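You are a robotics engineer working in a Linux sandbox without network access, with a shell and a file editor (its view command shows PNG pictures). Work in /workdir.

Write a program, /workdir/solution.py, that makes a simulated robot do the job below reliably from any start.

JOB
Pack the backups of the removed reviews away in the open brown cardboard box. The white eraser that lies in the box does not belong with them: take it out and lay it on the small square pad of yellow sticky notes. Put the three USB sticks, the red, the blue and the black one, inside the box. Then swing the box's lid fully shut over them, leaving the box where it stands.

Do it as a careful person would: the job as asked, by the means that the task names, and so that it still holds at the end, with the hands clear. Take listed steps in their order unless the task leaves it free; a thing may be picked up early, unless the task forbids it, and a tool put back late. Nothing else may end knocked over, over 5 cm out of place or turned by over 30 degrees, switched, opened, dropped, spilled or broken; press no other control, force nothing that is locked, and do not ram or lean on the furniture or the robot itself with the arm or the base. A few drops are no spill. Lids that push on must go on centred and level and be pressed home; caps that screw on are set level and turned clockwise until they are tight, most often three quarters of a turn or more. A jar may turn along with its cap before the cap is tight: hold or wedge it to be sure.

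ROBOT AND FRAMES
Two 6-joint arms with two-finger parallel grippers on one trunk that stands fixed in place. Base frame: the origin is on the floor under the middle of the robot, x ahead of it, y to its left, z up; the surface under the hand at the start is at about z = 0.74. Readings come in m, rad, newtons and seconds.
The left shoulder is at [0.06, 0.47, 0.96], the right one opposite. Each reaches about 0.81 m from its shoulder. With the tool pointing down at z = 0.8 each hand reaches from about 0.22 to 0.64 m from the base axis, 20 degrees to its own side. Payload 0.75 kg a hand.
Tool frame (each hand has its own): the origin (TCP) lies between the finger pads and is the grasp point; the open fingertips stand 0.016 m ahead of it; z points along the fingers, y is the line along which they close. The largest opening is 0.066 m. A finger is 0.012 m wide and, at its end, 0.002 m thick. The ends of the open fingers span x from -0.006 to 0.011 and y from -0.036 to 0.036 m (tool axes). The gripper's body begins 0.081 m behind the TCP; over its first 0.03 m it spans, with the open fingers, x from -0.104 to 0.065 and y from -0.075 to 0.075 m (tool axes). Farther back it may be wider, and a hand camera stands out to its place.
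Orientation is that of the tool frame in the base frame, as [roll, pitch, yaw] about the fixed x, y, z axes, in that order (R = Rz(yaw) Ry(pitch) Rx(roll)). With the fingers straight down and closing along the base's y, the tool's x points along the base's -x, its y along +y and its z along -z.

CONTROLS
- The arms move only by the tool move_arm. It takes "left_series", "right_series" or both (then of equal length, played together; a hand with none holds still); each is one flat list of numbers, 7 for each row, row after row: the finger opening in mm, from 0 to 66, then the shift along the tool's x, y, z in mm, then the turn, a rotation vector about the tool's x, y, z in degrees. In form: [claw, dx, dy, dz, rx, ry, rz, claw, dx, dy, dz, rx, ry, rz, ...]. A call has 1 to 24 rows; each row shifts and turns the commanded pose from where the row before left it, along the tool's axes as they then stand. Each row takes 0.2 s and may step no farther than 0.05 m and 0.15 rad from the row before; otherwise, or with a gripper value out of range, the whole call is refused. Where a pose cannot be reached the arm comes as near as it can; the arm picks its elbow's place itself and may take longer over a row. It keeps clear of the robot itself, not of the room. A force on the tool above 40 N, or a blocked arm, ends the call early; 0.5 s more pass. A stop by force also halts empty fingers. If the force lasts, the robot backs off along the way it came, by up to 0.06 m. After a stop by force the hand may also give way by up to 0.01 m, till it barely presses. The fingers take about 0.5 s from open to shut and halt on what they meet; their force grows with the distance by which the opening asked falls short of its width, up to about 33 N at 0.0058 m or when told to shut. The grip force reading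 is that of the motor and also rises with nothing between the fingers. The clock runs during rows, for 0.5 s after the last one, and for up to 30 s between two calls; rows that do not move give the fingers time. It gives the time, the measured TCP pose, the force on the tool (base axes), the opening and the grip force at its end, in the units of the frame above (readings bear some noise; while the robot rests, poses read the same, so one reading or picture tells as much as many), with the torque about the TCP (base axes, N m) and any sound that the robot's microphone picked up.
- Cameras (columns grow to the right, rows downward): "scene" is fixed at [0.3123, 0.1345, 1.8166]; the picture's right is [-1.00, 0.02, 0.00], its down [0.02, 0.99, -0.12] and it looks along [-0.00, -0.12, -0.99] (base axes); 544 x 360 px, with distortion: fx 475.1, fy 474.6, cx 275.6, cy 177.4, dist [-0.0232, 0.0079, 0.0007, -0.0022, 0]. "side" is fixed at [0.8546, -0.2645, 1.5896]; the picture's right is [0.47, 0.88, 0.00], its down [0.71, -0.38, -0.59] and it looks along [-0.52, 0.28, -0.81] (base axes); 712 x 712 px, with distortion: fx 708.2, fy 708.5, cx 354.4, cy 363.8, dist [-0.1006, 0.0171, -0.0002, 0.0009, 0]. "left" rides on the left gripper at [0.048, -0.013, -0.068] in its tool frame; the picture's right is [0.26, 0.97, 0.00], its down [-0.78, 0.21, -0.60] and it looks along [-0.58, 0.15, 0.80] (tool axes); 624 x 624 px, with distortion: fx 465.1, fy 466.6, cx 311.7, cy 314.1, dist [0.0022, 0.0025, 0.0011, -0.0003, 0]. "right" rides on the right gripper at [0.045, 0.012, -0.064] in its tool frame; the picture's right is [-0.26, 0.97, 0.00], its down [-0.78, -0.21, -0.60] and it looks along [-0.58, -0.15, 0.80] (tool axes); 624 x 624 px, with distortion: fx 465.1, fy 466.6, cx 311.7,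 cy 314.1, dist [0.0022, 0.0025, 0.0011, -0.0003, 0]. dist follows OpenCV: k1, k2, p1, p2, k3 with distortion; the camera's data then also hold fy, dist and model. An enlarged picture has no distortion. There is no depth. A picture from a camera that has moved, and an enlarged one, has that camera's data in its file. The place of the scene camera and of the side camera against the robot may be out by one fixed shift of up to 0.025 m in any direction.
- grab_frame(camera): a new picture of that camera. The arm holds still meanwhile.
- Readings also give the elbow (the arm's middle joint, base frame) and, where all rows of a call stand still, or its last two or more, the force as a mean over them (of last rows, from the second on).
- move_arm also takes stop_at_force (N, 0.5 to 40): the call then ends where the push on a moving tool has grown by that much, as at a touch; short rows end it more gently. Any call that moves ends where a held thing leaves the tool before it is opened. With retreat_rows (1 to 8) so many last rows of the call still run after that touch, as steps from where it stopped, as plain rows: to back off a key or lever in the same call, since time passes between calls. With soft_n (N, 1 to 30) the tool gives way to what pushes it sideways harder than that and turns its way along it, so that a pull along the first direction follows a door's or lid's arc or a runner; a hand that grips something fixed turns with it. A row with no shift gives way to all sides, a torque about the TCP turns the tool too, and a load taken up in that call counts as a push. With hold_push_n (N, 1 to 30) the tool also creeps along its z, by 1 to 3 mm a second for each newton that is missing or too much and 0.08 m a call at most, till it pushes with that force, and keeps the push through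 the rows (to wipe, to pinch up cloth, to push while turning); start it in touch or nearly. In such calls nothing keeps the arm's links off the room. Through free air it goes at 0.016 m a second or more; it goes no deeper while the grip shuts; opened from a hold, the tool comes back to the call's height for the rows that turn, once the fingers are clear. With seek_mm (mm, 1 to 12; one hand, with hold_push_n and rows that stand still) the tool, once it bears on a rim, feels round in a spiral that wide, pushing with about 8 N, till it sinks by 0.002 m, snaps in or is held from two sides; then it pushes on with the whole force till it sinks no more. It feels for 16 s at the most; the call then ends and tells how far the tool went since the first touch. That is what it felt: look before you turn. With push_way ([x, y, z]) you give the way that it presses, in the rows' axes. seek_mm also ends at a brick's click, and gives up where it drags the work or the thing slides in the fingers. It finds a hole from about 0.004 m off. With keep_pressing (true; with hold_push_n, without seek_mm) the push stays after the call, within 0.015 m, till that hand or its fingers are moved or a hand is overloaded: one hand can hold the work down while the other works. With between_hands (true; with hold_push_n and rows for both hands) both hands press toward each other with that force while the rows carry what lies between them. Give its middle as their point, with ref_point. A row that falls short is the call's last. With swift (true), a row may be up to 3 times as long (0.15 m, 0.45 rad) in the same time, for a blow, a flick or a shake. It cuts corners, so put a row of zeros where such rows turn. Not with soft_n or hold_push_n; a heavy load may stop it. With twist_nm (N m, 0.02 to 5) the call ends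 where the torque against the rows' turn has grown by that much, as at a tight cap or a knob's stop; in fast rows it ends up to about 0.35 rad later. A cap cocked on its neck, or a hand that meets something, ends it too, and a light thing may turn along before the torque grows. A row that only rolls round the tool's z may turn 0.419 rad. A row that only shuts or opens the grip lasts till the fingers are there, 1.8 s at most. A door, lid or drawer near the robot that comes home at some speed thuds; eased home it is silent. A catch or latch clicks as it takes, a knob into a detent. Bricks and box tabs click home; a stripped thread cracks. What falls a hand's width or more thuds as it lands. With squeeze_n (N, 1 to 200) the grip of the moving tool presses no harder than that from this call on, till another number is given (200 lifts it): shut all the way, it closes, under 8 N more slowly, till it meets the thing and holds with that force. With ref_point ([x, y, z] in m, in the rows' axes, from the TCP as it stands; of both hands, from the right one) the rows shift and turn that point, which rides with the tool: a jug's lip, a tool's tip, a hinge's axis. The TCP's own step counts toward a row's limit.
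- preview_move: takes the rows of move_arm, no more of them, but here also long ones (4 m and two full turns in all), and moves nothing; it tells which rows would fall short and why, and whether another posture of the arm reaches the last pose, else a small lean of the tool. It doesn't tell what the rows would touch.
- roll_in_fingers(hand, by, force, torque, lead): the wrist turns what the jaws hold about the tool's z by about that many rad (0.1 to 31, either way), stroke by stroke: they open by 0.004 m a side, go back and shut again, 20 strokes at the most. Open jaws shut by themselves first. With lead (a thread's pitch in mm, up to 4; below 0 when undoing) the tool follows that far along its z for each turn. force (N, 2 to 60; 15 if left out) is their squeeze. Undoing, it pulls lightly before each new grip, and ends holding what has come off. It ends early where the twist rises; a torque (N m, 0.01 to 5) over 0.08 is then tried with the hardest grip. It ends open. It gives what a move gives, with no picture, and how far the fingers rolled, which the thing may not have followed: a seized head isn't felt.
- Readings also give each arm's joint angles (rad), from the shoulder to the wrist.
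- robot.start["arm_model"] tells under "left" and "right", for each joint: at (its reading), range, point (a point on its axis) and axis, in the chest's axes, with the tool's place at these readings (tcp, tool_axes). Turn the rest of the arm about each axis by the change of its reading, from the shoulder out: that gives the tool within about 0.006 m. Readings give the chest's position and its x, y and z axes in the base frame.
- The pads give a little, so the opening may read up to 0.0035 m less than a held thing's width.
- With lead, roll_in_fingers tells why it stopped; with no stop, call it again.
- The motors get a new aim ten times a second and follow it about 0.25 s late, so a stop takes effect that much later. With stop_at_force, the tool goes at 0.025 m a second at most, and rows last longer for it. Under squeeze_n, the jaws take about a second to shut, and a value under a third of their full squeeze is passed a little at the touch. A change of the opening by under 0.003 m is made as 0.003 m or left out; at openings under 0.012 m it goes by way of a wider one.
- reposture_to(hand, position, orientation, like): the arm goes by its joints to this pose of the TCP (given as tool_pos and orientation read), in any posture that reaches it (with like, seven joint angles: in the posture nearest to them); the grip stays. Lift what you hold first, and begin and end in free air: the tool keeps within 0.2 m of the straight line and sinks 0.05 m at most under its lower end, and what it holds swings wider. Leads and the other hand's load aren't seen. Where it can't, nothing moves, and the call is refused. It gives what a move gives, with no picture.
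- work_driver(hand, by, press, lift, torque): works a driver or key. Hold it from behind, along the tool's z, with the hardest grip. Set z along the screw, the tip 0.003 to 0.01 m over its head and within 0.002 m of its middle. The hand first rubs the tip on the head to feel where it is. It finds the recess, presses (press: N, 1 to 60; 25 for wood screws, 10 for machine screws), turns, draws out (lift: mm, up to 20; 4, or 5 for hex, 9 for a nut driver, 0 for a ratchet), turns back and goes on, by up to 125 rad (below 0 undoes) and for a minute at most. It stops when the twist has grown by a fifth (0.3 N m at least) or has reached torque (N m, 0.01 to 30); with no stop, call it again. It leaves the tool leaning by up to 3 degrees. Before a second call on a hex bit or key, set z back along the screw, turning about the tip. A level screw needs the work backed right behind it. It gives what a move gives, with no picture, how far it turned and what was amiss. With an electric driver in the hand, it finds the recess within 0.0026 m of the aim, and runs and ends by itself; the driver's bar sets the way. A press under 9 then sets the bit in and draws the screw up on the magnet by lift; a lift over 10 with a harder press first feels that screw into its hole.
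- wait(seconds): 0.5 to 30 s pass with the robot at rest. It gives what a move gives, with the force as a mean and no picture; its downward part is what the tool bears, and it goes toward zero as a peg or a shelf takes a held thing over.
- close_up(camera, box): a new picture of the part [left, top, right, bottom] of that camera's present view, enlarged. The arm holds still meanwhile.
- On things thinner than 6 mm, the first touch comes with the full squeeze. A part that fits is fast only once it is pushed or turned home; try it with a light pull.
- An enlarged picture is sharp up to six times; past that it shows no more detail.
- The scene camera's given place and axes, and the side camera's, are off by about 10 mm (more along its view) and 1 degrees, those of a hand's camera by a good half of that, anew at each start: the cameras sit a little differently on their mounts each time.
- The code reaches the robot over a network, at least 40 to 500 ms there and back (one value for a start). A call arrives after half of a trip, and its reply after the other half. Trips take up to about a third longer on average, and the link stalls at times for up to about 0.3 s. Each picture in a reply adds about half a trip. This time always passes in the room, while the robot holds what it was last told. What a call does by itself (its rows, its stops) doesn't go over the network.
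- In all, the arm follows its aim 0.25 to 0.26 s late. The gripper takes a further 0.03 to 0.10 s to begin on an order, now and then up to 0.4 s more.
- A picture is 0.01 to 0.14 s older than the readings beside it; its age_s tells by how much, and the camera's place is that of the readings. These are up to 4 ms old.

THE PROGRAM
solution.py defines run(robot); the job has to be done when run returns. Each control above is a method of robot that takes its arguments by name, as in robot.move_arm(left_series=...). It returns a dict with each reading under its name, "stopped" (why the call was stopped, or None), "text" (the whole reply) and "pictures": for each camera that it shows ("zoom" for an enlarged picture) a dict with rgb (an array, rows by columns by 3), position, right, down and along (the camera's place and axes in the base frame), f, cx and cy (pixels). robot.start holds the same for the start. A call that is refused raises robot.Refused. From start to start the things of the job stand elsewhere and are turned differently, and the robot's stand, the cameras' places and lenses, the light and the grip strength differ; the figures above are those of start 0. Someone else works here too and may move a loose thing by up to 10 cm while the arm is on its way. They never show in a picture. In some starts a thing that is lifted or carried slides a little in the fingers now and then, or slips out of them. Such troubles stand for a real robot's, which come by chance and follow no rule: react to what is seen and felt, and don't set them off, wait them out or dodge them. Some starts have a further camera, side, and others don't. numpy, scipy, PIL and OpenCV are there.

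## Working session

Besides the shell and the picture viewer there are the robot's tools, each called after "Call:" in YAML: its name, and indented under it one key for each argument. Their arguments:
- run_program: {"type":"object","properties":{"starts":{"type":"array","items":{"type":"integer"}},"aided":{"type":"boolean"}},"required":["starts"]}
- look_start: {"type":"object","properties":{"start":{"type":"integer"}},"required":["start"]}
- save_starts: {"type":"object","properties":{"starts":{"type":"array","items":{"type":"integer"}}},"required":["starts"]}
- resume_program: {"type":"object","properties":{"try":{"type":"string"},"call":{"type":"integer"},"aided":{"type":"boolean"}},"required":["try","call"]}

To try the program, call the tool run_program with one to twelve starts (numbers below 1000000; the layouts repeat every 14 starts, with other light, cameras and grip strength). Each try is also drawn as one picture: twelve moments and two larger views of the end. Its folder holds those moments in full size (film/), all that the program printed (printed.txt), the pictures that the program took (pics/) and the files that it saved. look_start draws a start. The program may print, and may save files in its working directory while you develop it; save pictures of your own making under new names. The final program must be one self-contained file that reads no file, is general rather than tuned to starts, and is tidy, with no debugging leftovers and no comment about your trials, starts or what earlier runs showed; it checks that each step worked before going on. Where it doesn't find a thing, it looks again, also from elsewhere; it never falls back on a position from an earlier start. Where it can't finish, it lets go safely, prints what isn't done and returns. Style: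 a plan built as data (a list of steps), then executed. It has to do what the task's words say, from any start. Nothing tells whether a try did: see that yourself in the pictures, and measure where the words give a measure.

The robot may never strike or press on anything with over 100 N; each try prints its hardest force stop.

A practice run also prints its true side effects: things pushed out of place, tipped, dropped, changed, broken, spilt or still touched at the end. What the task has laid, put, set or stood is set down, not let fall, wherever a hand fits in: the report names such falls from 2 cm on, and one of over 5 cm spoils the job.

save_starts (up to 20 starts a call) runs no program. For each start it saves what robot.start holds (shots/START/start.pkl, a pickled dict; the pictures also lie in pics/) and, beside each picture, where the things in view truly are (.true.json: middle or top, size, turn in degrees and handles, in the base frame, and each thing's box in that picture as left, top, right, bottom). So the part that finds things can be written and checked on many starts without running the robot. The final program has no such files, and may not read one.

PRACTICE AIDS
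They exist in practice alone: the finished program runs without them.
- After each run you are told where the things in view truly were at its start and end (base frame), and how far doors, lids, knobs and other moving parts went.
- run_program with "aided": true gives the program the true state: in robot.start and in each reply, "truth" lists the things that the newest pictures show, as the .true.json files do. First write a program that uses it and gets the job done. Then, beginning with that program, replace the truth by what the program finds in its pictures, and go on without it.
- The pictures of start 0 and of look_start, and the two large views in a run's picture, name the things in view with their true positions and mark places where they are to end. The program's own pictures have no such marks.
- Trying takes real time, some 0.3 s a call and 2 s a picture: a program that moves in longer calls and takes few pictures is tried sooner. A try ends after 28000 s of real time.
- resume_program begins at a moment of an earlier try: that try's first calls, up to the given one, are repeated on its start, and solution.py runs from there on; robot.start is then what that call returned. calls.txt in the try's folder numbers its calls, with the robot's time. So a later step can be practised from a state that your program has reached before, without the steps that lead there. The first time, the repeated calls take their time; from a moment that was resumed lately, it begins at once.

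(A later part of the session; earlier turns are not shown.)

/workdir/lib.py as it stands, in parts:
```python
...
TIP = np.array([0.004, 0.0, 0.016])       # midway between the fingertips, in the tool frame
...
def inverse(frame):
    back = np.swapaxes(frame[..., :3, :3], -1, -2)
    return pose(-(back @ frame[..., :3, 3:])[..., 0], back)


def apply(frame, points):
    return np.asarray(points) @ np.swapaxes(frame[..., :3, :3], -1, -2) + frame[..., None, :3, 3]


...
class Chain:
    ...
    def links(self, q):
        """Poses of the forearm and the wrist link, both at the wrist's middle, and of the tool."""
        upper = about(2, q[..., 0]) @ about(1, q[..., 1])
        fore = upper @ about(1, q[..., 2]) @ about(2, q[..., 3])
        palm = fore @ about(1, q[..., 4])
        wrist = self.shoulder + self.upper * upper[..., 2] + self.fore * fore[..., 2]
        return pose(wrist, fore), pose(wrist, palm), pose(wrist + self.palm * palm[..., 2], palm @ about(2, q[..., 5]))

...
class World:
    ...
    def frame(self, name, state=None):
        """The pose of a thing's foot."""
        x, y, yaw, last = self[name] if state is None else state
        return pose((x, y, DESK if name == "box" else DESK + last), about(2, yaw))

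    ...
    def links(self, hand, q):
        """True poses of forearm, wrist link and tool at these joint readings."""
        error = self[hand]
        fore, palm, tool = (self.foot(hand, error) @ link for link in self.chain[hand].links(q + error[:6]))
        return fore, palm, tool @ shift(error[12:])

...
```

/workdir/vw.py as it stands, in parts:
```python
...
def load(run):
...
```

Call:
run_program:
  starts: [97,111,125,100,103,106,107,110,112,113,115,119]

```text
start 97: the program ran to its end; ended at 628 s after 280 calls; force stops 0; side effects: none; picture: runs/017_start97/film.png
truly, at the start (base frame, m): eraser middle [0.315, 0.029, 0.75], turned -167.0 degrees; sticky notes middle [0.399, 0.373, 0.745], turned 56.0 degrees; usb stick middle [0.288, 0.2, 0.744], turned -30.0 degrees; cardboard box middle [0.355, 0.027, 0.777], turned 177.0 degrees; usb stick middle [0.246, -0.245, 0.744], turned 36.0 degrees; usb stick middle [0.425, -0.084, 0.744], turned 137.0 degrees; box lid middle [0.351, -0.056, 0.888], turned to 105.0 degrees (shut 0.0, open 110.0)
truly, at the end (base frame, m): eraser middle [0.402, 0.373, 0.756], turned -87.0 degrees; sticky notes middle [0.399, 0.373, 0.745], turned 56.0 degrees; usb stick middle [0.323, 0.048, 0.748], turned 87.0 degrees; cardboard box middle [0.358, 0.024, 0.777], turned 177.0 degrees; usb stick middle [0.396, 0.019, 0.748], turned 127.0 degrees; usb stick middle [0.371, 0.009, 0.748], turned -51.0 degrees; box lid middle [0.359, 0.034, 0.815], turned to -0.0 degrees (shut 0.0, open 110.0); index card middle [0.54, -0.49, 0.74], turned -6.0 degrees
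truly, parts that move: box lid turns from 0 (shut) to 110 (open) degrees: 105 at the start, -0 to 106.7 on the way, -0 at the end; down arrow key slides from 0 (shut) to 1 (open) mm: -0 at the start, -0 to -0 on the way, -0 at the end; right arrow key slides from 0 (shut) to 1 (open) mm: -0 at the start, -0 to -0 on the way, -0 at the end; letter x key slides from 0 (shut) to 1 (open) mm: -0 at the start, -0 to -0 on the way, -0 at the end; function key slides from 0 (shut) to 1 (open) mm: -0 at the start, -0 to -0 on the way, -0 at the end; up arrow key slides from 0 (shut) to 1 (open) mm: -0 at the start, -0 to -0 on the way, -0 at the end; letter z key slides from 0 (shut) to 1 (open) mm: -0 at the start, -0 to -0 on the way, -0 at the end; letter f key slides from 0 (shut) to 1 (open) mm: -0 at the start, -0 to -0 on the way, -0 at the end
lay the eraser on the pad: the eraser is not under the hand
Done: the eraser is on the pad, the sticks are in the box and the lid is shut.

start 111: the program ran to its end; ended at 362 s after 188 calls; force stops 0; side effects: none; picture: runs/017_start111/film.png
truly, at the start (base frame, m): eraser middle [0.315, 0.029, 0.75], turned -167.0 degrees; sticky notes middle [0.399, 0.373, 0.745], turned 56.0 degrees; usb stick middle [0.288, 0.2, 0.744], turned -30.0 degrees; cardboard box middle [0.355, 0.027, 0.777], turned 177.0 degrees; usb stick middle [0.246, -0.245, 0.744], turned 37.0 degrees; usb stick middle [0.425, -0.084, 0.744], turned 137.0 degrees; box lid middle [0.351, -0.056, 0.888], turned to 105.0 degrees (shut 0.0, open 110.0)
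truly, at the end (base frame, m): eraser middle [0.4, 0.373, 0.756], turned -133.0 degrees; sticky notes middle [0.399, 0.373, 0.745], turned 56.0 degrees; usb stick middle [0.322, 0.044, 0.748], turned 86.0 degrees; cardboard box middle [0.359, 0.024, 0.777], turned 177.0 degrees; usb stick middle [0.384, 0.02, 0.748], turned 59.0 degrees; usb stick middle [0.343, 0.012, 0.748], turned -90.0 degrees; box lid middle [0.359, 0.034, 0.815], turned to -0.0 degrees (shut 0.0, open 110.0); index card middle [0.54, -0.49, 0.74], turned -6.0 degrees
truly, parts that move: box lid turns from 0 (shut) to 110 (open) degrees: 105 at the start, -0 to 105.8 on the way, -0 at the end; down arrow key slides from 0 (shut) to 1 (open) mm: -0 at the start, -0 to -0 on the way, -0 at the end; right arrow key slides from 0 (shut) to 1 (open) mm: -0 at the start, -0 to -0 on the way, -0 at the end; up arrow key slides from 0 (shut) to 1 (open) mm: -0 at the start, -0 to -0 on the way, -0 at the end; right shift key slides from 0 (shut) to 1 (open) mm: -0 at the start, -0 to -0 on the way, -0 at the end; quote key slides from 0 (shut) to 1 (open) mm: -0 at the start, -0 to -0 on the way, -0 at the end; enter key slides from 0 (shut) to 1 (open) mm: -0 at the start, -0 to -0 on the way, -0 at the end; letter z key slides from 0 (shut) to 1 (open) mm: -0 at the start, -0 to -0 on the way, -0 at the end
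Done: the eraser is on the pad, the sticks are in the box and the lid is shut.

start 125: the program ran to its end; ended at 360 s after 196 calls; force stops 0; side effects: none; picture: runs/017_start125/film.png
truly, at the start (base frame, m): eraser middle [0.315, 0.029, 0.75], turned -167.0 degrees; sticky notes middle [0.399, 0.373, 0.745], turned 56.0 degrees; usb stick middle [0.288, 0.2, 0.744], turned -30.0 degrees; cardboard box middle [0.355, 0.027, 0.777], turned 177.0 degrees; usb stick middle [0.246, -0.245, 0.744], turned 36.0 degrees; usb stick middle [0.425, -0.084, 0.744], turned 137.0 degrees; box lid middle [0.351, -0.056, 0.888], turned to 105.0 degrees (shut 0.0, open 110.0)
truly, at the end (base frame, m): eraser middle [0.398, 0.376, 0.756], turned -65.0 degrees; sticky notes middle [0.399, 0.373, 0.745], turned 56.0 degrees; usb stick middle [0.32, 0.044, 0.748], turned 84.0 degrees; cardboard box middle [0.356, 0.026, 0.777], turned 177.0 degrees; usb stick middle [0.39, 0.025, 0.748], turned 55.0 degrees; usb stick middle [0.351, 0.02, 0.748], turned -104.0 degrees; box lid middle [0.356, 0.035, 0.815], turned to -0.0 degrees (shut 0.0, open 110.0); index card middle [0.54, -0.49, 0.74], turned -6.0 degrees
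truly, parts that move: box lid turns from 0 (shut) to 110 (open) degrees: 105 at the start, -0 to 105.7 on the way, -0 at the end; down arrow key slides from 0 (shut) to 1 (open) mm: -0 at the start, -0 to -0 on the way, -0 at the end; right arrow key slides from 0 (shut) to 1 (open) mm: -0 at the start, -0 to -0 on the way, -0 at the end; up arrow key slides from 0 (shut) to 1 (open) mm: -0 at the start, -0 to -0 on the way, -0 at the end; right shift key slides from 0 (shut) to 1 (open) mm: -0 at the start, -0 to -0 on the way, -0 at the end; quote key slides from 0 (shut) to 1 (open) mm: -0 at the start, -0 to -0 on the way, -0 at the end; letter d key slides from 0 (shut) to 1 (open) mm: -0 at the start, -0 to -0 on the way, -0 at the end; enter key slides from 0 (shut) to 1 (open) mm: -0 at the start, -0 to -0 on the way, -0 at the end
put the blue stick in the box: the blue stick lies 0.08 m from where it was
Done: the eraser is on the pad, the sticks are in the box and the lid is shut.

start 100: the program ran to its end; ended at 318 s after 180 calls; force stops 0; side effects: none; picture: runs/017_start100/film.png
truly, at the start (base frame, m): eraser middle [0.431, 0.079, 0.75], turned 100.0 degrees; sticky notes middle [0.456, 0.205, 0.745], turned -155.0 degrees; usb stick middle [0.379, 0.294, 0.744], turned 82.0 degrees; cardboard box middle [0.427, 0.039, 0.777], turned 84.0 degrees; usb stick middle [0.344, -0.215, 0.744], turned 90.0 degrees; usb stick middle [0.44, -0.167, 0.744], turned -164.0 degrees; box lid middle [0.344, 0.048, 0.888], turned to 105.0 degrees (shut 0.0, open 110.0)
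truly, at the end (base frame, m): eraser middle [0.457, 0.205, 0.756], turned 86.0 degrees; sticky notes middle [0.456, 0.205, 0.745], turned -155.0 degrees; usb stick middle [0.449, 0.035, 0.748], turned -9.0 degrees; cardboard box middle [0.429, 0.041, 0.777], turned 84.0 degrees; usb stick middle [0.458, 0.037, 0.757], turned 35.0 degrees; usb stick middle [0.415, 0.005, 0.757], turned -118.0 degrees; box lid middle [0.438, 0.04, 0.815], turned to -0.0 degrees (shut 0.0, open 110.0)
truly, parts that move: box lid turns from 0 (shut) to 110 (open) degrees: 105 at the start, -0 to 105.6 on the way, -0 at the end; right arrow key slides from 0 (shut) to 1 (open) mm: -0 at the start, -0 to -0 on the way, -0 at the end; mouse back button slides from 0 (shut) to 1 (open) mm: -0 at the start, -0 to -0 on the way, -0 at the end; down arrow key slides from 0 (shut) to 1 (open) mm: -0 at the start, -0 to -0 on the way, -0 at the end; right shift key slides from 0 (shut) to 1 (open) mm: -0 at the start, -0 to -0 on the way, -0 at the end; mouse forward button slides from 0 (shut) to 1 (open) mm: -0 at the start, -0 to -0 on the way, -0 at the end; up arrow key slides from 0 (shut) to 1 (open) mm: -0 at the start, -0 to -0 on the way, -0 at the end; enter key slides from 0 (shut) to 1 (open) mm: -0 at the start, -0 to -0 on the way, -0 at the end
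Done: the eraser is on the pad, the sticks are in the box and the lid is shut.

start 103: the program ran to its end; ended at 342 s after 174 calls; force stops 0; side effects: none; picture: runs/017_start103/film.png
truly, at the start (base frame, m): eraser middle [0.478, 0.051, 0.75], turned 36.0 degrees; sticky notes middle [0.46, 0.35, 0.745], turned -43.0 degrees; usb stick middle [0.257, 0.258, 0.744], turned -107.0 degrees; cardboard box middle [0.44, 0.038, 0.777], turned 20.0 degrees; usb stick middle [0.432, -0.098, 0.744], turned -160.0 degrees; usb stick middle [0.406, -0.238, 0.744], turned -138.0 degrees; box lid middle [0.412, 0.116, 0.888], turned to 105.0 degrees (shut 0.0, open 110.0)
truly, at the end (base frame, m): eraser middle [0.459, 0.35, 0.756], turned -145.0 degrees; sticky notes middle [0.46, 0.35, 0.745], turned -43.0 degrees; usb stick middle [0.46, 0.025, 0.748], turned -44.0 degrees; cardboard box middle [0.441, 0.036, 0.777], turned 20.0 degrees; usb stick middle [0.437, 0.027, 0.756], turned 102.0 degrees; usb stick middle [0.404, 0.021, 0.748], turned 111.0 degrees; box lid middle [0.445, 0.027, 0.815], turned to -0.0 degrees (shut 0.0, open 110.0)
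truly, parts that move: box lid turns from 0 (shut) to 110 (open) degrees: 105 at the start, -0 to 105.3 on the way, -0 at the end; down arrow key slides from 0 (shut) to 1 (open) mm: -0 at the start, -0 to -0 on the way, -0 at the end; right arrow key slides from 0 (shut) to 1 (open) mm: -0 at the start, -0 to -0 on the way, -0 at the end; up arrow key slides from 0 (shut) to 1 (open) mm: -0 at the start, -0 to -0 on the way, -0 at the end; right shift key slides from 0 (shut) to 1 (open) mm: -0 at the start, -0 to -0 on the way, -0 at the end; quote key slides from 0 (shut) to 1 (open) mm: -0 at the start, -0 to -0 on the way, -0 at the end; enter key slides from 0 (shut) to 1 (open) mm: -0 at the start, -0 to -0 on the way, -0 at the end; mouse back button slides from 0 (shut) to 1 (open) mm: -0 at the start, -0 to -0 on the way, -0 at the end
Done: the eraser is on the pad, the sticks are in the box and the lid is shut.

start 106: the program ran to its end; ended at 444 s after 239 calls; force stops 0; side effects: none; picture: runs/017_start106/film.png
truly, at the start (base frame, m): eraser middle [0.447, 0.052, 0.75], turned -73.0 degrees; sticky notes middle [0.547, 0.26, 0.745], turned -64.0 degrees; usb stick middle [0.478, 0.363, 0.744], turned 165.0 degrees; cardboard box middle [0.446, 0.092, 0.777], turned -89.0 degrees; usb stick middle [0.39, -0.166, 0.744], turned -3.0 degrees; usb stick middle [0.471, -0.053, 0.744], turned -58.0 degrees; box lid middle [0.529, 0.093, 0.888], turned to 105.0 degrees (shut 0.0, open 110.0)
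truly, at the end (base frame, m): eraser middle [0.549, 0.259, 0.756], turned -73.0 degrees; sticky notes middle [0.547, 0.26, 0.745], turned -64.0 degrees; usb stick middle [0.449, 0.126, 0.748], turned 1.0 degrees; cardboard box middle [0.454, 0.086, 0.777], turned -88.0 degrees; usb stick middle [0.436, 0.047, 0.748], turned -180.0 degrees; usb stick middle [0.462, 0.087, 0.748], turned 0.0 degrees; box lid middle [0.444, 0.085, 0.815], turned to -0.0 degrees (shut 0.0, open 110.0)
truly, parts that move: box lid turns from 0 (shut) to 110 (open) degrees: 105 at the start, -0 to 105.1 on the way, -0 at the end; right arrow key slides from 0 (shut) to 1 (open) mm: -0 at the start, -0 to -0 on the way, -0 at the end; mouse back button slides from 0 (shut) to 1 (open) mm: -0 at the start, -0 to -0 on the way, -0 at the end; down arrow key slides from 0 (shut) to 1 (open) mm: -0 at the start, -0 to -0 on the way, -0 at the end; right shift key slides from 0 (shut) to 1 (open) mm: -0 at the start, -0 to -0 on the way, -0 at the end; mouse forward button slides from 0 (shut) to 1 (open) mm: -0 at the start, -0 to -0 on the way, -0 at the end; up arrow key slides from 0 (shut) to 1 (open) mm: -0 at the start, -0 to -0 on the way, -0 at the end; enter key slides from 0 (shut) to 1 (open) mm: -0 at the start, -0 to -0 on the way, -0 at the end
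Done: the eraser is on the pad, the sticks are in the box and the lid is shut.

start 107: the program ran to its end; ended at 329 s after 204 calls; force stops 0; side effects: none; picture: runs/017_start107/film.png
truly, at the start (base frame, m): eraser middle [0.432, 0.033, 0.75], turned 12.0 degrees; sticky notes middle [0.428, 0.43, 0.745], turned -146.0 degrees; usb stick middle [0.436, 0.225, 0.744], turned 38.0 degrees; cardboard box middle [0.392, 0.036, 0.777], turned -4.0 degrees; usb stick middle [0.396, -0.101, 0.744], turned -139.0 degrees; usb stick middle [0.472, -0.18, 0.744], turned 103.0 degrees; box lid middle [0.398, 0.119, 0.888], turned to 105.0 degrees (shut 0.0, open 110.0)
truly, at the end (base frame, m): eraser middle [0.433, 0.428, 0.756], turned -35.0 degrees; sticky notes middle [0.428, 0.43, 0.745], turned -146.0 degrees; usb stick middle [0.396, 0.016, 0.748], turned -93.0 degrees; cardboard box middle [0.391, 0.035, 0.777], turned -4.0 degrees; usb stick middle [0.375, 0.039, 0.748], turned 89.0 degrees; usb stick middle [0.436, 0.031, 0.748], turned 85.0 degrees; box lid middle [0.391, 0.026, 0.815], turned to -0.0 degrees (shut 0.0, open 110.0)
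truly, parts that move: box lid turns from 0 (shut) to 110 (open) degrees: 105 at the start, -0 to 105.1 on the way, -0 at the end; down arrow key slides from 0 (shut) to 1 (open) mm: -0 at the start, -0 to -0 on the way, -0 at the end; right arrow key slides from 0 (shut) to 1 (open) mm: -0 at the start, -0 to -0 on the way, -0 at the end; up arrow key slides from 0 (shut) to 1 (open) mm: -0 at the start, -0 to -0 on the way, -0 at the end; right shift key slides from 0 (shut) to 1 (open) mm: -0 at the start, -0 to -0 on the way, -0 at the end; letter z key slides from 0 (shut) to 1 (open) mm: -0 at the start, -0 to -0 on the way, -0 at the end; letter f key slides from 0 (shut) to 1 (open) mm: -0 at the start, -0 to -0 on the way, -0 at the end; quote key slides from 0 (shut) to 1 (open) mm: -0 at the start, -0 to -0 on the way, -0 at the end
put the blue stick in the box: the blue stick is not under the hand
Done: the eraser is on the pad, the sticks are in the box and the lid is shut.

start 110: the program ran to its end; ended at 520 s after 281 calls; force stops 0; side effects: none; picture: runs/017_start110/film.png
truly, at the start (base frame, m): eraser middle [0.483, 0.12, 0.75], turned 25.0 degrees; sticky notes middle [0.465, 0.317, 0.745], turned -48.0 degrees; usb stick middle [0.284, 0.253, 0.744], turned 7.0 degrees; cardboard box middle [0.443, 0.114, 0.777], turned 9.0 degrees; usb stick middle [0.337, -0.271, 0.744], turned 117.0 degrees; usb stick middle [0.473, -0.239, 0.744], turned 53.0 degrees; box lid middle [0.43, 0.196, 0.888], turned to 105.0 degrees (shut 0.0, open 110.0)
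truly, at the end (base frame, m): eraser middle [0.469, 0.318, 0.756], turned -56.0 degrees; sticky notes middle [0.468, 0.319, 0.745], turned -48.0 degrees; usb stick middle [0.447, 0.127, 0.748], turned 99.0 degrees; cardboard box middle [0.446, 0.111, 0.777], turned 9.0 degrees; usb stick middle [0.486, 0.108, 0.748], turned 100.0 degrees; usb stick middle [0.415, 0.101, 0.748], turned 98.0 degrees; box lid middle [0.448, 0.102, 0.815], turned to -0.0 degrees (shut 0.0, open 110.0)
truly, parts that move: box lid turns from 0 (shut) to 110 (open) degrees: 105 at the start, -0 to 105.3 on the way, -0 at the end; down arrow key slides from 0 (shut) to 1 (open) mm: -0 at the start, -0 to -0 on the way, -0 at the end; right arrow key slides from 0 (shut) to 1 (open) mm: -0 at the start, -0 to -0 on the way, -0 at the end; up arrow key slides from 0 (shut) to 1 (open) mm: -0 at the start, -0 to -0 on the way, -0 at the end; right shift key slides from 0 (shut) to 1 (open) mm: -0 at the start, -0 to -0 on the way, -0 at the end; quote key slides from 0 (shut) to 1 (open) mm: -0 at the start, -0 to -0 on the way, -0 at the end; enter key slides from 0 (shut) to 1 (open) mm: -0 at the start, -0 to -0 on the way, -0 at the end; mouse back button slides from 0 (shut) to 1 (open) mm: -0 at the start, -0 to -0 on the way, -0 at the end
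put the red stick in the box: the red stick lies 0.10 m from where it was
Done: the eraser is on the pad, the sticks are in the box and the lid is shut.

start 112: the program ran to its end; ended at 331 s after 179 calls; force stops 0; side effects: none; picture: runs/017_start112/film.png
truly, at the start (base frame, m): eraser middle [0.399, 0.014, 0.75], turned -74.0 degrees; sticky notes middle [0.505, 0.243, 0.745], turned 152.0 degrees; usb stick middle [0.397, 0.24, 0.744], turned 37.0 degrees; cardboard box middle [0.399, 0.054, 0.777], turned -90.0 degrees; usb stick middle [0.321, -0.138, 0.744], turned -122.0 degrees; usb stick middle [0.544, -0.28, 0.744], turned -14.0 degrees; box lid middle [0.482, 0.054, 0.888], turned to 105.0 degrees (shut 0.0, open 110.0)
truly, at the end (base frame, m): eraser middle [0.507, 0.241, 0.756], turned -80.0 degrees; sticky notes middle [0.505, 0.243, 0.745], turned 152.0 degrees; usb stick middle [0.392, 0.055, 0.748], turned -179.0 degrees; cardboard box middle [0.401, 0.056, 0.777], turned -90.0 degrees; usb stick middle [0.38, 0.091, 0.748], turned 162.0 degrees; usb stick middle [0.389, 0.022, 0.748], turned -180.0 degrees; box lid middle [0.392, 0.056, 0.815], turned to -0.0 degrees (shut 0.0, open 110.0)
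truly, parts that move: box lid turns from 0 (shut) to 110 (open) degrees: 105 at the start, -0 to 105.2 on the way, -0 at the end; right arrow key slides from 0 (shut) to 1 (open) mm: -0 at the start, -0 to -0 on the way, -0 at the end; down arrow key slides from 0 (shut) to 1 (open) mm: -0 at the start, -0 to -0 on the way, -0 at the end; right shift key slides from 0 (shut) to 1 (open) mm: -0 at the start, -0 to -0 on the way, -0 at the end; up arrow key slides from 0 (shut) to 1 (open) mm: -0 at the start, -0 to -0 on the way, -0 at the end; mouse back button slides from 0 (shut) to 1 (open) mm: -0 at the start, -0 to -0 on the way, -0 at the end; enter key slides from 0 (shut) to 1 (open) mm: -0 at the start, -0 to -0 on the way, -0 at the end; quote key slides from 0 (shut) to 1 (open) mm: -0 at the start, -0 to -0 on the way, -0 at the end
Done: the eraser is on the pad, the sticks are in the box and the lid is shut.

start 113: the program ran to its end; ended at 335 s after 186 calls; force stops 0; side effects: none; picture: runs/017_start113/film.png
truly, at the start (base frame, m): eraser middle [0.421, 0.015, 0.75], turned -175.0 degrees; sticky notes middle [0.401, 0.319, 0.745], turned 17.0 degrees; usb stick middle [0.41, 0.182, 0.744], turned -172.0 degrees; cardboard box middle [0.46, 0.007, 0.777], turned 169.0 degrees; usb stick middle [0.318, -0.097, 0.744], turned 2.0 degrees; usb stick middle [0.47, -0.145, 0.744], turned 21.0 degrees; box lid middle [0.444, -0.075, 0.888], turned to 105.0 degrees (shut 0.0, open 110.0)
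truly, at the end (base frame, m): eraser middle [0.409, 0.321, 0.756], turned 7.0 degrees; sticky notes middle [0.401, 0.319, 0.745], turned 17.0 degrees; usb stick middle [0.424, 0.029, 0.748], turned -102.0 degrees; cardboard box middle [0.462, 0.008, 0.777], turned 169.0 degrees; usb stick middle [0.508, -0.017, 0.748], turned -55.0 degrees; usb stick middle [0.461, 0.018, 0.748], turned 42.0 degrees; box lid middle [0.464, 0.017, 0.815], turned to -0.0 degrees (shut 0.0, open 110.0)
truly, parts that move: box lid turns from 0 (shut) to 110 (open) degrees: 105 at the start, -0 to 105.3 on the way, -0 at the end; down arrow key slides from 0 (shut) to 1 (open) mm: -0 at the start, -0 to -0 on the way, -0 at the end; right arrow key slides from 0 (shut) to 1 (open) mm: -0 at the start, -0 to -0 on the way, -0 at the end; up arrow key slides from 0 (shut) to 1 (open) mm: -0 at the start, -0 to -0 on the way, -0 at the end; right shift key slides from 0 (shut) to 1 (open) mm: -0 at the start, -0 to -0 on the way, -0 at the end; quote key slides from 0 (shut) to 1 (open) mm: -0 at the start, -0 to -0 on the way, -0 at the end; enter key slides from 0 (shut) to 1 (open) mm: -0 at the start, -0 to -0 on the way, -0 at the end; mouse back button slides from 0 (shut) to 1 (open) mm: -0 at the start, -0 to -0 on the way, -0 at the end
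Done: the eraser is on the pad, the sticks are in the box and the lid is shut.

start 115: the program ran to its end; ended at 345 s after 188 calls; force stops 0; side effects: none; picture: runs/017_start115/film.png
truly, at the start (base frame, m): eraser middle [0.41, 0.091, 0.75], turned 110.0 degrees; sticky notes middle [0.48, 0.316, 0.745], turned -149.0 degrees; usb stick middle [0.337, 0.268, 0.744], turned -52.0 degrees; cardboard box middle [0.413, 0.051, 0.777], turned 94.0 degrees; usb stick middle [0.343, -0.141, 0.744], turned 132.0 degrees; usb stick middle [0.518, -0.199, 0.744], turned -140.0 degrees; box lid middle [0.33, 0.045, 0.888], turned to 105.0 degrees (shut 0.0, open 110.0)
truly, at the end (base frame, m): eraser middle [0.481, 0.316, 0.756], turned 115.0 degrees; sticky notes middle [0.481, 0.316, 0.745], turned -149.0 degrees; usb stick middle [0.415, 0.055, 0.748], turned -175.0 degrees; cardboard box middle [0.414, 0.046, 0.777], turned 94.0 degrees; usb stick middle [0.419, 0.085, 0.748], turned 1.0 degrees; usb stick middle [0.43, 0.025, 0.748], turned -175.0 degrees; box lid middle [0.423, 0.047, 0.815], turned to -0.0 degrees (shut 0.0, open 110.0)
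truly, parts that move: box lid turns from 0 (shut) to 110 (open) degrees: 105 at the start, -0 to 105.6 on the way, -0 at the end; down arrow key slides from 0 (shut) to 1 (open) mm: -0 at the start, -0 to -0 on the way, -0 at the end; right arrow key slides from 0 (shut) to 1 (open) mm: -0 at the start, -0 to -0 on the way, -0 at the end; up arrow key slides from 0 (shut) to 1 (open) mm: -0 at the start, -0 to -0 on the way, -0 at the end; right shift key slides from 0 (shut) to 1 (open) mm: -0 at the start, -0 to -0 on the way, -0 at the end; quote key slides from 0 (shut) to 1 (open) mm: -0 at the start, -0 to -0 on the way, -0 at the end; enter key slides from 0 (shut) to 1 (open) mm: -0 at the start, -0 to -0 on the way, -0 at the end; left bracket key slides from 0 (shut) to 1 (open) mm: -0 at the start, -0 to -0 on the way, -0 at the end
put the black stick in the box: the black stick is not under the hand
Done: the eraser is on the pad, the sticks are in the box and the lid is shut.

start 119: the program ran to its end; ended at 321 s after 186 calls; force stops 0; side effects: none; picture: runs/017_start119/film.png
truly, at the start (base frame, m): eraser middle [0.299, 0.009, 0.75], turned 157.0 degrees; sticky notes middle [0.437, 0.151, 0.745], turned -88.0 degrees; usb stick middle [0.339, 0.231, 0.744], turned -119.0 degrees; cardboard box middle [0.33, -0.016, 0.777], turned 141.0 degrees; usb stick middle [0.324, -0.255, 0.744], turned -56.0 degrees; usb stick middle [0.407, -0.182, 0.744], turned -82.0 degrees; box lid middle [0.278, -0.081, 0.888], turned to 105.0 degrees (shut 0.0, open 110.0)
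truly, at the end (base frame, m): eraser middle [0.439, 0.149, 0.756], turned -122.0 degrees; sticky notes middle [0.437, 0.151, 0.745], turned -88.0 degrees; usb stick middle [0.36, -0.039, 0.748], turned -127.0 degrees; cardboard box middle [0.331, -0.017, 0.777], turned 141.0 degrees; usb stick middle [0.314, 0.017, 0.748], turned 51.0 degrees; usb stick middle [0.338, -0.011, 0.748], turned 50.0 degrees; box lid middle [0.337, -0.01, 0.815], turned to -0.0 degrees (shut 0.0, open 110.0)
truly, parts that move: box lid turns from 0 (shut) to 110 (open) degrees: 105 at the start, -0 to 105.2 on the way, -0 at the end; right arrow key slides from 0 (shut) to 1 (open) mm: -0 at the start, -0 to -0 on the way, -0 at the end; mouse back button slides from 0 (shut) to 1 (open) mm: -0 at the start, -0 to -0 on the way, -0 at the end; down arrow key slides from 0 (shut) to 1 (open) mm: -0 at the start, -0 to -0 on the way, -0 at the end; right shift key slides from 0 (shut) to 1 (open) mm: -0 at the start, -0 to -0 on the way, -0 at the end; mouse forward button slides from 0 (shut) to 1 (open) mm: -0 at the start, -0 to -0 on the way, -0 at the end; up arrow key slides from 0 (shut) to 1 (open) mm: -0 at the start, -0 to -0 on the way, -0 at the end; enter key slides from 0 (shut) to 1 (open) mm: -0 at the start, -0 to -0 on the way, -0 at the end
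Done: the eraser is on the pad, the sticks are in the box and the lid is shut.
```

```bash
cd /workdir && awk '/lay the eraser/{f=1} /choose the/{f=0} f' runs/017_start97/log.txt | grep -v "path\|settle" | cut -c1-170 | head -120; for s in 107 115; do grep -B6 -A12 PROBLEM runs/017_start$s/log.txt | grep -v path | cut -c1-150; done
```

```text
[35] ===== lay the eraser on the pad
[35] route left 10.6 0.0 [0.0073 0.0075 0.0545 1.    ] [0.2386 0.3386 0.0793 1.    ]
[35] put eraser left pad 10.565916335408215 [-0.4805 -0.0008 -0.     -0.2745  0.0444 -0.1091  0.0125  0.0005  0.0104] [0.0073 0.0075 0.0545 1.    ]
[41] fuse left box 94 65 4.0
[41] check box left True misfit 0.044
[41] cover eraser 0.99
[41] fuse left eraser 45 59 1.4
[41] strayed 0.005113252896591947
[48] cover eraser 0.04
[48] rough eraser 0.04
[48] strayed None
[48] PROBLEM the eraser is not under the hand
[58] fuse scene box 102 98 0.6
[58] check box scene True misfit 0.037
[58] cover eraser 0.93
[58] fuse scene eraser 46 46 0.1
[58] route left 24.5 0.0 [0.0041 0.0042 0.0581 0.0472] [0.2542 0.3552 0.0701 1.    ]
[58] put eraser left pad 24.456775381273815 [-0.4422  0.0108  0.0077  0.3271  0.2618 -0.1623  0.0259 -0.0157  0.0077] [0.0041 0.0042 0.0581 0.0472]
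[58] drag left 3.298883209923259 9.89730270739156 [0.    0.032 0.   ] [0.0015 1.5676 0.0009 0.2937 0.0001 0.    ] [0.0116 0.0118 0.0656 0.0677]
[85] fuse left box 49 8 1.9
[85] check box left True misfit 0.119
[85] cover eraser 0.98
[85] fuse left eraser 44 47 2.5
[85] strayed 0.004992623705919762
[97] cover eraser 1.00
[97] fuse left eraser 43 53 4.8
[97] strayed 0.0017148733142558128
[103] touch [ 2.5 -2.2  7.9] [-8.1 12.1 10.5]
[104] down [ 3.3 -3.3  7.6] [-0.6  3.9 12.6]
[113] fuse left box 77 81 4.1
[113] check box left True misfit 0.057
[113] cover eraser 1.00
[113] fuse left eraser 56 60 5.6
[113] laid 0.018363659089771382
[113] route left 28.4 0.0 [0.0025 0.0038 0.0464 0.0464] [0.246  0.3422 0.0566 1.    ]
[113] put eraser left pad 28.400829507024923 [ 0.2226 -0.0099  0.0079  0.3289 -0.3677  0.1608  0.0256 -0.0011  0.0169] [0.0025 0.0038 0.0464 0.0464]
[113] drag left 3.220134410415741 10.119093988060907 [0.    0.032 0.   ] [-0.0008  1.9383 -0.0722  0.2393 -0.     -0.    ] [0.011  0.0124 0.0678 0.0684]
[137] fuse left box 16 15 1.1
[137] check box left True misfit 0.083
[137] cover eraser 0.99
[137] fuse left eraser 49 48 1.1
[137] strayed 0.00034350293029364597
[149] cover eraser 0.99
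[149] fuse left eraser 42 53 1.3
[149] strayed 0.0018012419053023555
[153] touch [ 1.2 -2.7  7.5] [-4.2  8.9  9.4]
[154] down [ 1.3 -3.   7.4] [-11.1  15.1  14.4]
[163] fuse left box 81 86 5.4
[163] check box left True misfit 0.055
[163] cover eraser 1.00
[163] fuse left eraser 53 59 4.0
[163] laid 0.015726420460299446
[163] route left 22.2 0.0 [0.0046 0.0052 0.0586 0.0476] [0.256  0.3585 0.0703 1.    ]
[163] put eraser left pad 22.16778858715655 [-0.6218  0.0074  0.0078  0.3291  0.2606 -0.1604  0.0278 -0.0021  0.0164] [0.0046 0.0052 0.0586 0.0476]
[163] drag left 3.1864874112432617 9.84369039293021 [0.    0.032 0.   ] [-0.0008  1.5144 -0.0009  0.2953  0.0001  0.0001] [0.0112 0.0129 0.0652 0.0688]
[190] fuse left box 47 8 2.7
[190] check box left True misfit 0.134
[190] cover eraser 0.97
[190] fuse left eraser 44 47 0.1
[190] strayed 0.0007403057182778117
[200] cover eraser 0.99
[200] fuse left eraser 44 45 0.5
[200] strayed 0.0015904175617742398
[211] touch [ 1.7 -2.   7.4] [-8.6 12.7 10.2]
[213] down [ 2.8 -3.3  7.4] [ 8.1 -7.3 14.6]
[222] fuse left box 65 42 1.2
[222] check box left True misfit 0.057
[222] cover eraser 1.00
[222] fuse left eraser 52 60 2.5
[222] laid 0.01307439722330809
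[222] route left 17.8 0.0 [0.0059 0.0049 0.0599 0.0524] [0.2568 0.3573 0.0728 1.    ]
[222] put eraser left pad 17.77179954164147 [-0.5868  0.0018  0.0049  0.33    0.2355 -0.1491  0.0247 -0.004   0.0141] [0.0059 0.0049 0.0599 0.0524]
[222] drag left 2.214147165135463 9.94510041663596 [0.0226 0.0226 0.    ] [-0.0004  1.5171 -0.0208  0.2669  0.      0.    ] [0.0145 0.016  0.0685 0.0725]
[248] fuse left box 42 9 0.1
[248] check box left True misfit 0.130
[248] cover eraser 0.96
[248] fuse left eraser 50 52 0.3
[248] strayed 0.00013697350154753083
[260] cover eraser 0.99
[260] fuse left eraser 42 48 0.9
[260] strayed 0.001414253810283995
[271] touch [ 1.8 -2.9  7.3] [-3.6  3.7  8.9]
[272] down [ 2.3 -3.4  6.8] [  7.1 -10.2  13.9]
[280] fuse left box 58 35 0.1
[280] check box left True misfit 0.057
[280] cover eraser 0.96
[280] fuse left eraser 58 57 0.2
[280] laid 0.0024036263931753754
[280] route left 12.6 0.0 [0.0073 0.0054 0.0613 0.0581] [0.247  0.347  0.0815 1.    ]
[280] put eraser left pad 12.636454189044219 [-0.3659  0.0003  0.0006 -0.0194  0.1196 -0.1684  0.0119 -0.01    0.0146] [0.0073 0.0054 0.0613 0.0581]
[288] fuse left box 57 66 0.2
[288] check box left True misfit 0.054
[288] cover eraser 0.98
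[288] fuse left eraser 57 57 0.1
[288] strayed 0.001291408705605305
[295] cover eraser 0.99
[295] fuse left eraser 59 76 0.4
[295] strayed 0.0015140919918789713
[300] touch [-0.3 -2.7  1.5] [-3.4  4.   4.4]
[300] down [-0.3 -2.7  1.5] [-3.4  4.   4.4]
[302] gripped 0.0221
[304] grip eraser 59 69 0.4 [-0.     -0.0001 -0.0004 -0.006  -0.0341  0.0077]
[304] down [-0.      0.      0.6457 -0.0007  0.0008  0.     -0.      0.    ] [0.2496 0.3494 0.0792 1.    ]
[311] grip eraser 49 69 0.1 [-0.     -0.0001 -0.0003 -0.0001 -0.0075  0.0015]
[311] fuse left box 0 0 0.0
[311] check box left False misfit 0.000
[311] cover pad 1.00
[311] fuse left pad 61 64 1.7
[320] touch [ 2.1 -1.6  2.8] [-7.4  2.9 10.5]
[321] touch [ 2.  -1.1  1.4] [-3.4 -1.2 11.7]
[321] down [ 2.  -1.1  1.4] [-3.4 -1.2 11.7]
[326] fuse left box 0 0 0.0
[326] check box left False misfit 0.000
[326] cover eraser 0.98
[326] fuse left eraser 49 63 0.7
[326] laid 0.00206044786910653
[326] cover pad 0.72
[326] fuse left pad 100 103 0.6
[175] strayed 0.010963360636491143
[178] settle 1 [-1.7 -0.5  0.1] [ 0.  3.  1. -3. -3.  2.]
[185] settle 4 [-1.  -1.9 -2.8] [-1.  4.  2. -4. -3.  1.]
[185] cover blue stick 0.00
[185] rough blue stick 0.00
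[185] strayed None
[185] PROBLEM the blue stick is not under the hand
[193] fuse scene box 70 84 1.6
[193] check box scene True misfit 0.011
[193] cover blue stick 0.90
[193] fuse scene blue stick 26 26 0.1
[193] route right 4.7 6.7 [0.013  0.0687 0.0433 0.0884] [0.0131 0.0263 0.0679 0.0072]
[193] put blue stick right box 4.734646641477536 [-0.4109 -0.0098 -0.      0.2192 -0.1165 -0.0096  0.03   -0.      0.001 ] [0.013  0.0687 0.0433 0.088
[200] fuse right box 107 133 4.6
[200] check box right True misfit 0.001
[200] cover blue stick 0.97
[200] fuse right blue stick 65 67 2.6
[238] strayed 0.0034858483220609458
[241] settle 1 [-1.7  1.4 -0.2] [ -1.  -0.  -1. -11.   1.   1.]
[245] settle 1 [-0.  -0.1 -0.6] [ -1.   0.   3. -15.  -4.   4.]
[245] cover black stick 0.00
[245] rough black stick 0.00
[245] strayed None
[245] PROBLEM the black stick is not under the hand
[253] fuse scene box 58 60 0.7
[253] check box scene True misfit 0.008
[253] cover black stick 0.76
[253] fuse scene black stick 20 20 0.0
[253] route right 1.2 6.9 [0.0258 0.0465 0.0488 1.    ] [0.0085 0.0106 0.0556 0.0076]
[253] put black stick right box 1.2232836512519856 [-0.4982 -0.0005 -0.      0.0062 -0.1381  0.0206  0.03    0.0008 -0.0012] [0.0258 0.0465 0.0488 1. 
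[261] fuse right box 17 18 0.1
[261] check box right True misfit 0.000
[261] cover black stick 1.00
[261] fuse right black stick 57 58 1.7
```

```bash
cd /workdir && python3 - <<'E'
from vw import *
D=load('runs/017_start97')
print([(k,round(D[k][4])) for k in D if 40<D[k][4]<290])
M=pickle.load(open('runs/017_start97/moves.pkl','rb'))
W=[D[k][1] for k in D if D[k][4]>110][0]
for h,aim,q,goal,sense,trim,f,t,w in M:
    if 100<t<112 or 150<t<162 or 268<t<279:print(round(t),[np.round(apply(W.links(h,x)[2],[TIP])[0]*1000-(0,0,740),1) for x in (q,goal)],f)
for k in D:
    if 40<D[k][4]<300 and 'eraser' in D[k][1]:
        W=D[k][1];F=inverse(W.frame('box'))@W.frame('eraser');print(k,round(D[k][4]),F[:2,3],np.degrees(np.arctan2(F[1,0],F[0,0])).round(),W['eraser'][:2],W['box'][:3])
E
```

```text
[(24, 41), (30, 48), (37, 58), (38, 58), (41, 85), (51, 97), (61, 113), (64, 137), (74, 149), (83, 163), (86, 190), (95, 200), (108, 222), (111, 248), (120, 260), (134, 280), (137, 288)]
101 [array([360. , -11. ,  31.6]), array([359.6, -10.2,  31.8])] [ 3.2 -5.2  5. ]
103 [array([361.8, -13. ,  18.7]), array([359.2, -10.7,  10.8])] [-8.1 12.1 10.5]
104 [array([362.6, -14.1,  18.5]), array([359.2, -10.7,  10.8])] [-0.6  3.9 12.6]
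109 [array([360.1,  19. ,  12.2]), array([359.2,  21.3,  10.8])] [ 11.3 -15.8  -6.6]
112 [array([362. ,  23.7, 102.3]), array([361.6,  24. , 101.8])] [-1.3  0.3 -8.5]
151 [array([360.9, -11. ,  32. ]), array([361. , -11.4,  32.3])] [0.2 0.7 5.6]
153 [array([362.6, -14.6,  18.9]), array([361.5, -11.7,  11.3])] [-4.2  8.9  9.4]
154 [array([362.7, -14.8,  18.7]), array([361.5, -11.7,  11.3])] [-11.1  15.1  14.4]
159 [array([361.4,  19.7,  11.6]), array([361.5,  20.3,  11.2])] [ 10.1 -15.4  -8. ]
162 [array([359.7,  22.9, 103.1]), array([358.8,  22.1, 102.1])] [-1.   1.5 -7.9]
268 [array([366.7,   0.1,  31.2]), array([368.1,  -1. ,  32.2])] [-0.9 -0.7 -5.9]
271 [array([370. ,  -4.1,  18.5]), array([368.2,  -1.1,  11.2])] [-3.6  3.7  8.9]
272 [array([370.5,  -4.6,  18.1]), array([368.2,  -1.1,  11.2])] [  7.1 -10.2  13.9]
276 [array([385.7,  12.5,  18.2]), array([390.9,  21.4,  11.2])] [-6.7  1.4  7.9]
279 [array([390.3,  23.2, 103.4]), array([390.3,  21.8, 102.1])] [-1.3  1.2 -8.4]
24 41 [ 0.0382 -0.0017] -163.0 [0.3179 0.0349] [0.3559 0.0314 3.0917]
30 48 [0.0411 0.0003] -164.0 [0.3142 0.0309] [0.3553 0.0289 3.0856]
41 85 [-0.0114  0.0346] -165.0 [ 0.3652 -0.0066] [0.3556 0.0286 3.0892]
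51 97 [-0.0087  0.0364] -165.0 [ 0.3606 -0.0087] [0.3541 0.0282 3.08  ]
61 113 [-0.0074  0.0152] -166.0 [0.3609 0.012 ] [0.3545 0.0276 3.0801]
64 137 [-0.011   0.0366] -166.0 [ 0.3635 -0.0062] [0.3547 0.031  3.0813]
74 149 [-0.0113  0.0361] -164.0 [ 0.3636 -0.0059] [0.355  0.031  3.0674]
83 163 [-0.0087  0.0153] -165.0 [0.3628 0.0149] [0.3552 0.0308 3.0676]
86 190 [-0.0135  0.0323] -166.0 [ 0.3671 -0.0002] [0.3554 0.0328 3.0847]
95 200 [-0.0147  0.033 ] -165.0 [0.3664 0.0004] [0.3538 0.0343 3.0795]
108 222 [-0.0126  0.0121] -166.0 [0.3658 0.0213] [0.3539 0.0342 3.0795]
111 248 [-0.0159  0.0257] -166.0 [0.3682 0.0085] [0.3538 0.0351 3.0839]
120 260 [-0.0163  0.0256] -165.0 [0.3681 0.0086] [0.3535 0.0351 3.0783]
134 280 [-0.0304  0.01  ] -166.0 [0.3832 0.0232] [0.3535 0.0351 3.0783]
137 288 [-0.0331  0.0098] -165.0 [0.3856 0.0234] [0.3531 0.0352 3.0831]
143 295 [-0.0322  0.0101] -165.0 [0.3843 0.0232] [0.3528 0.0351 3.0842]
```

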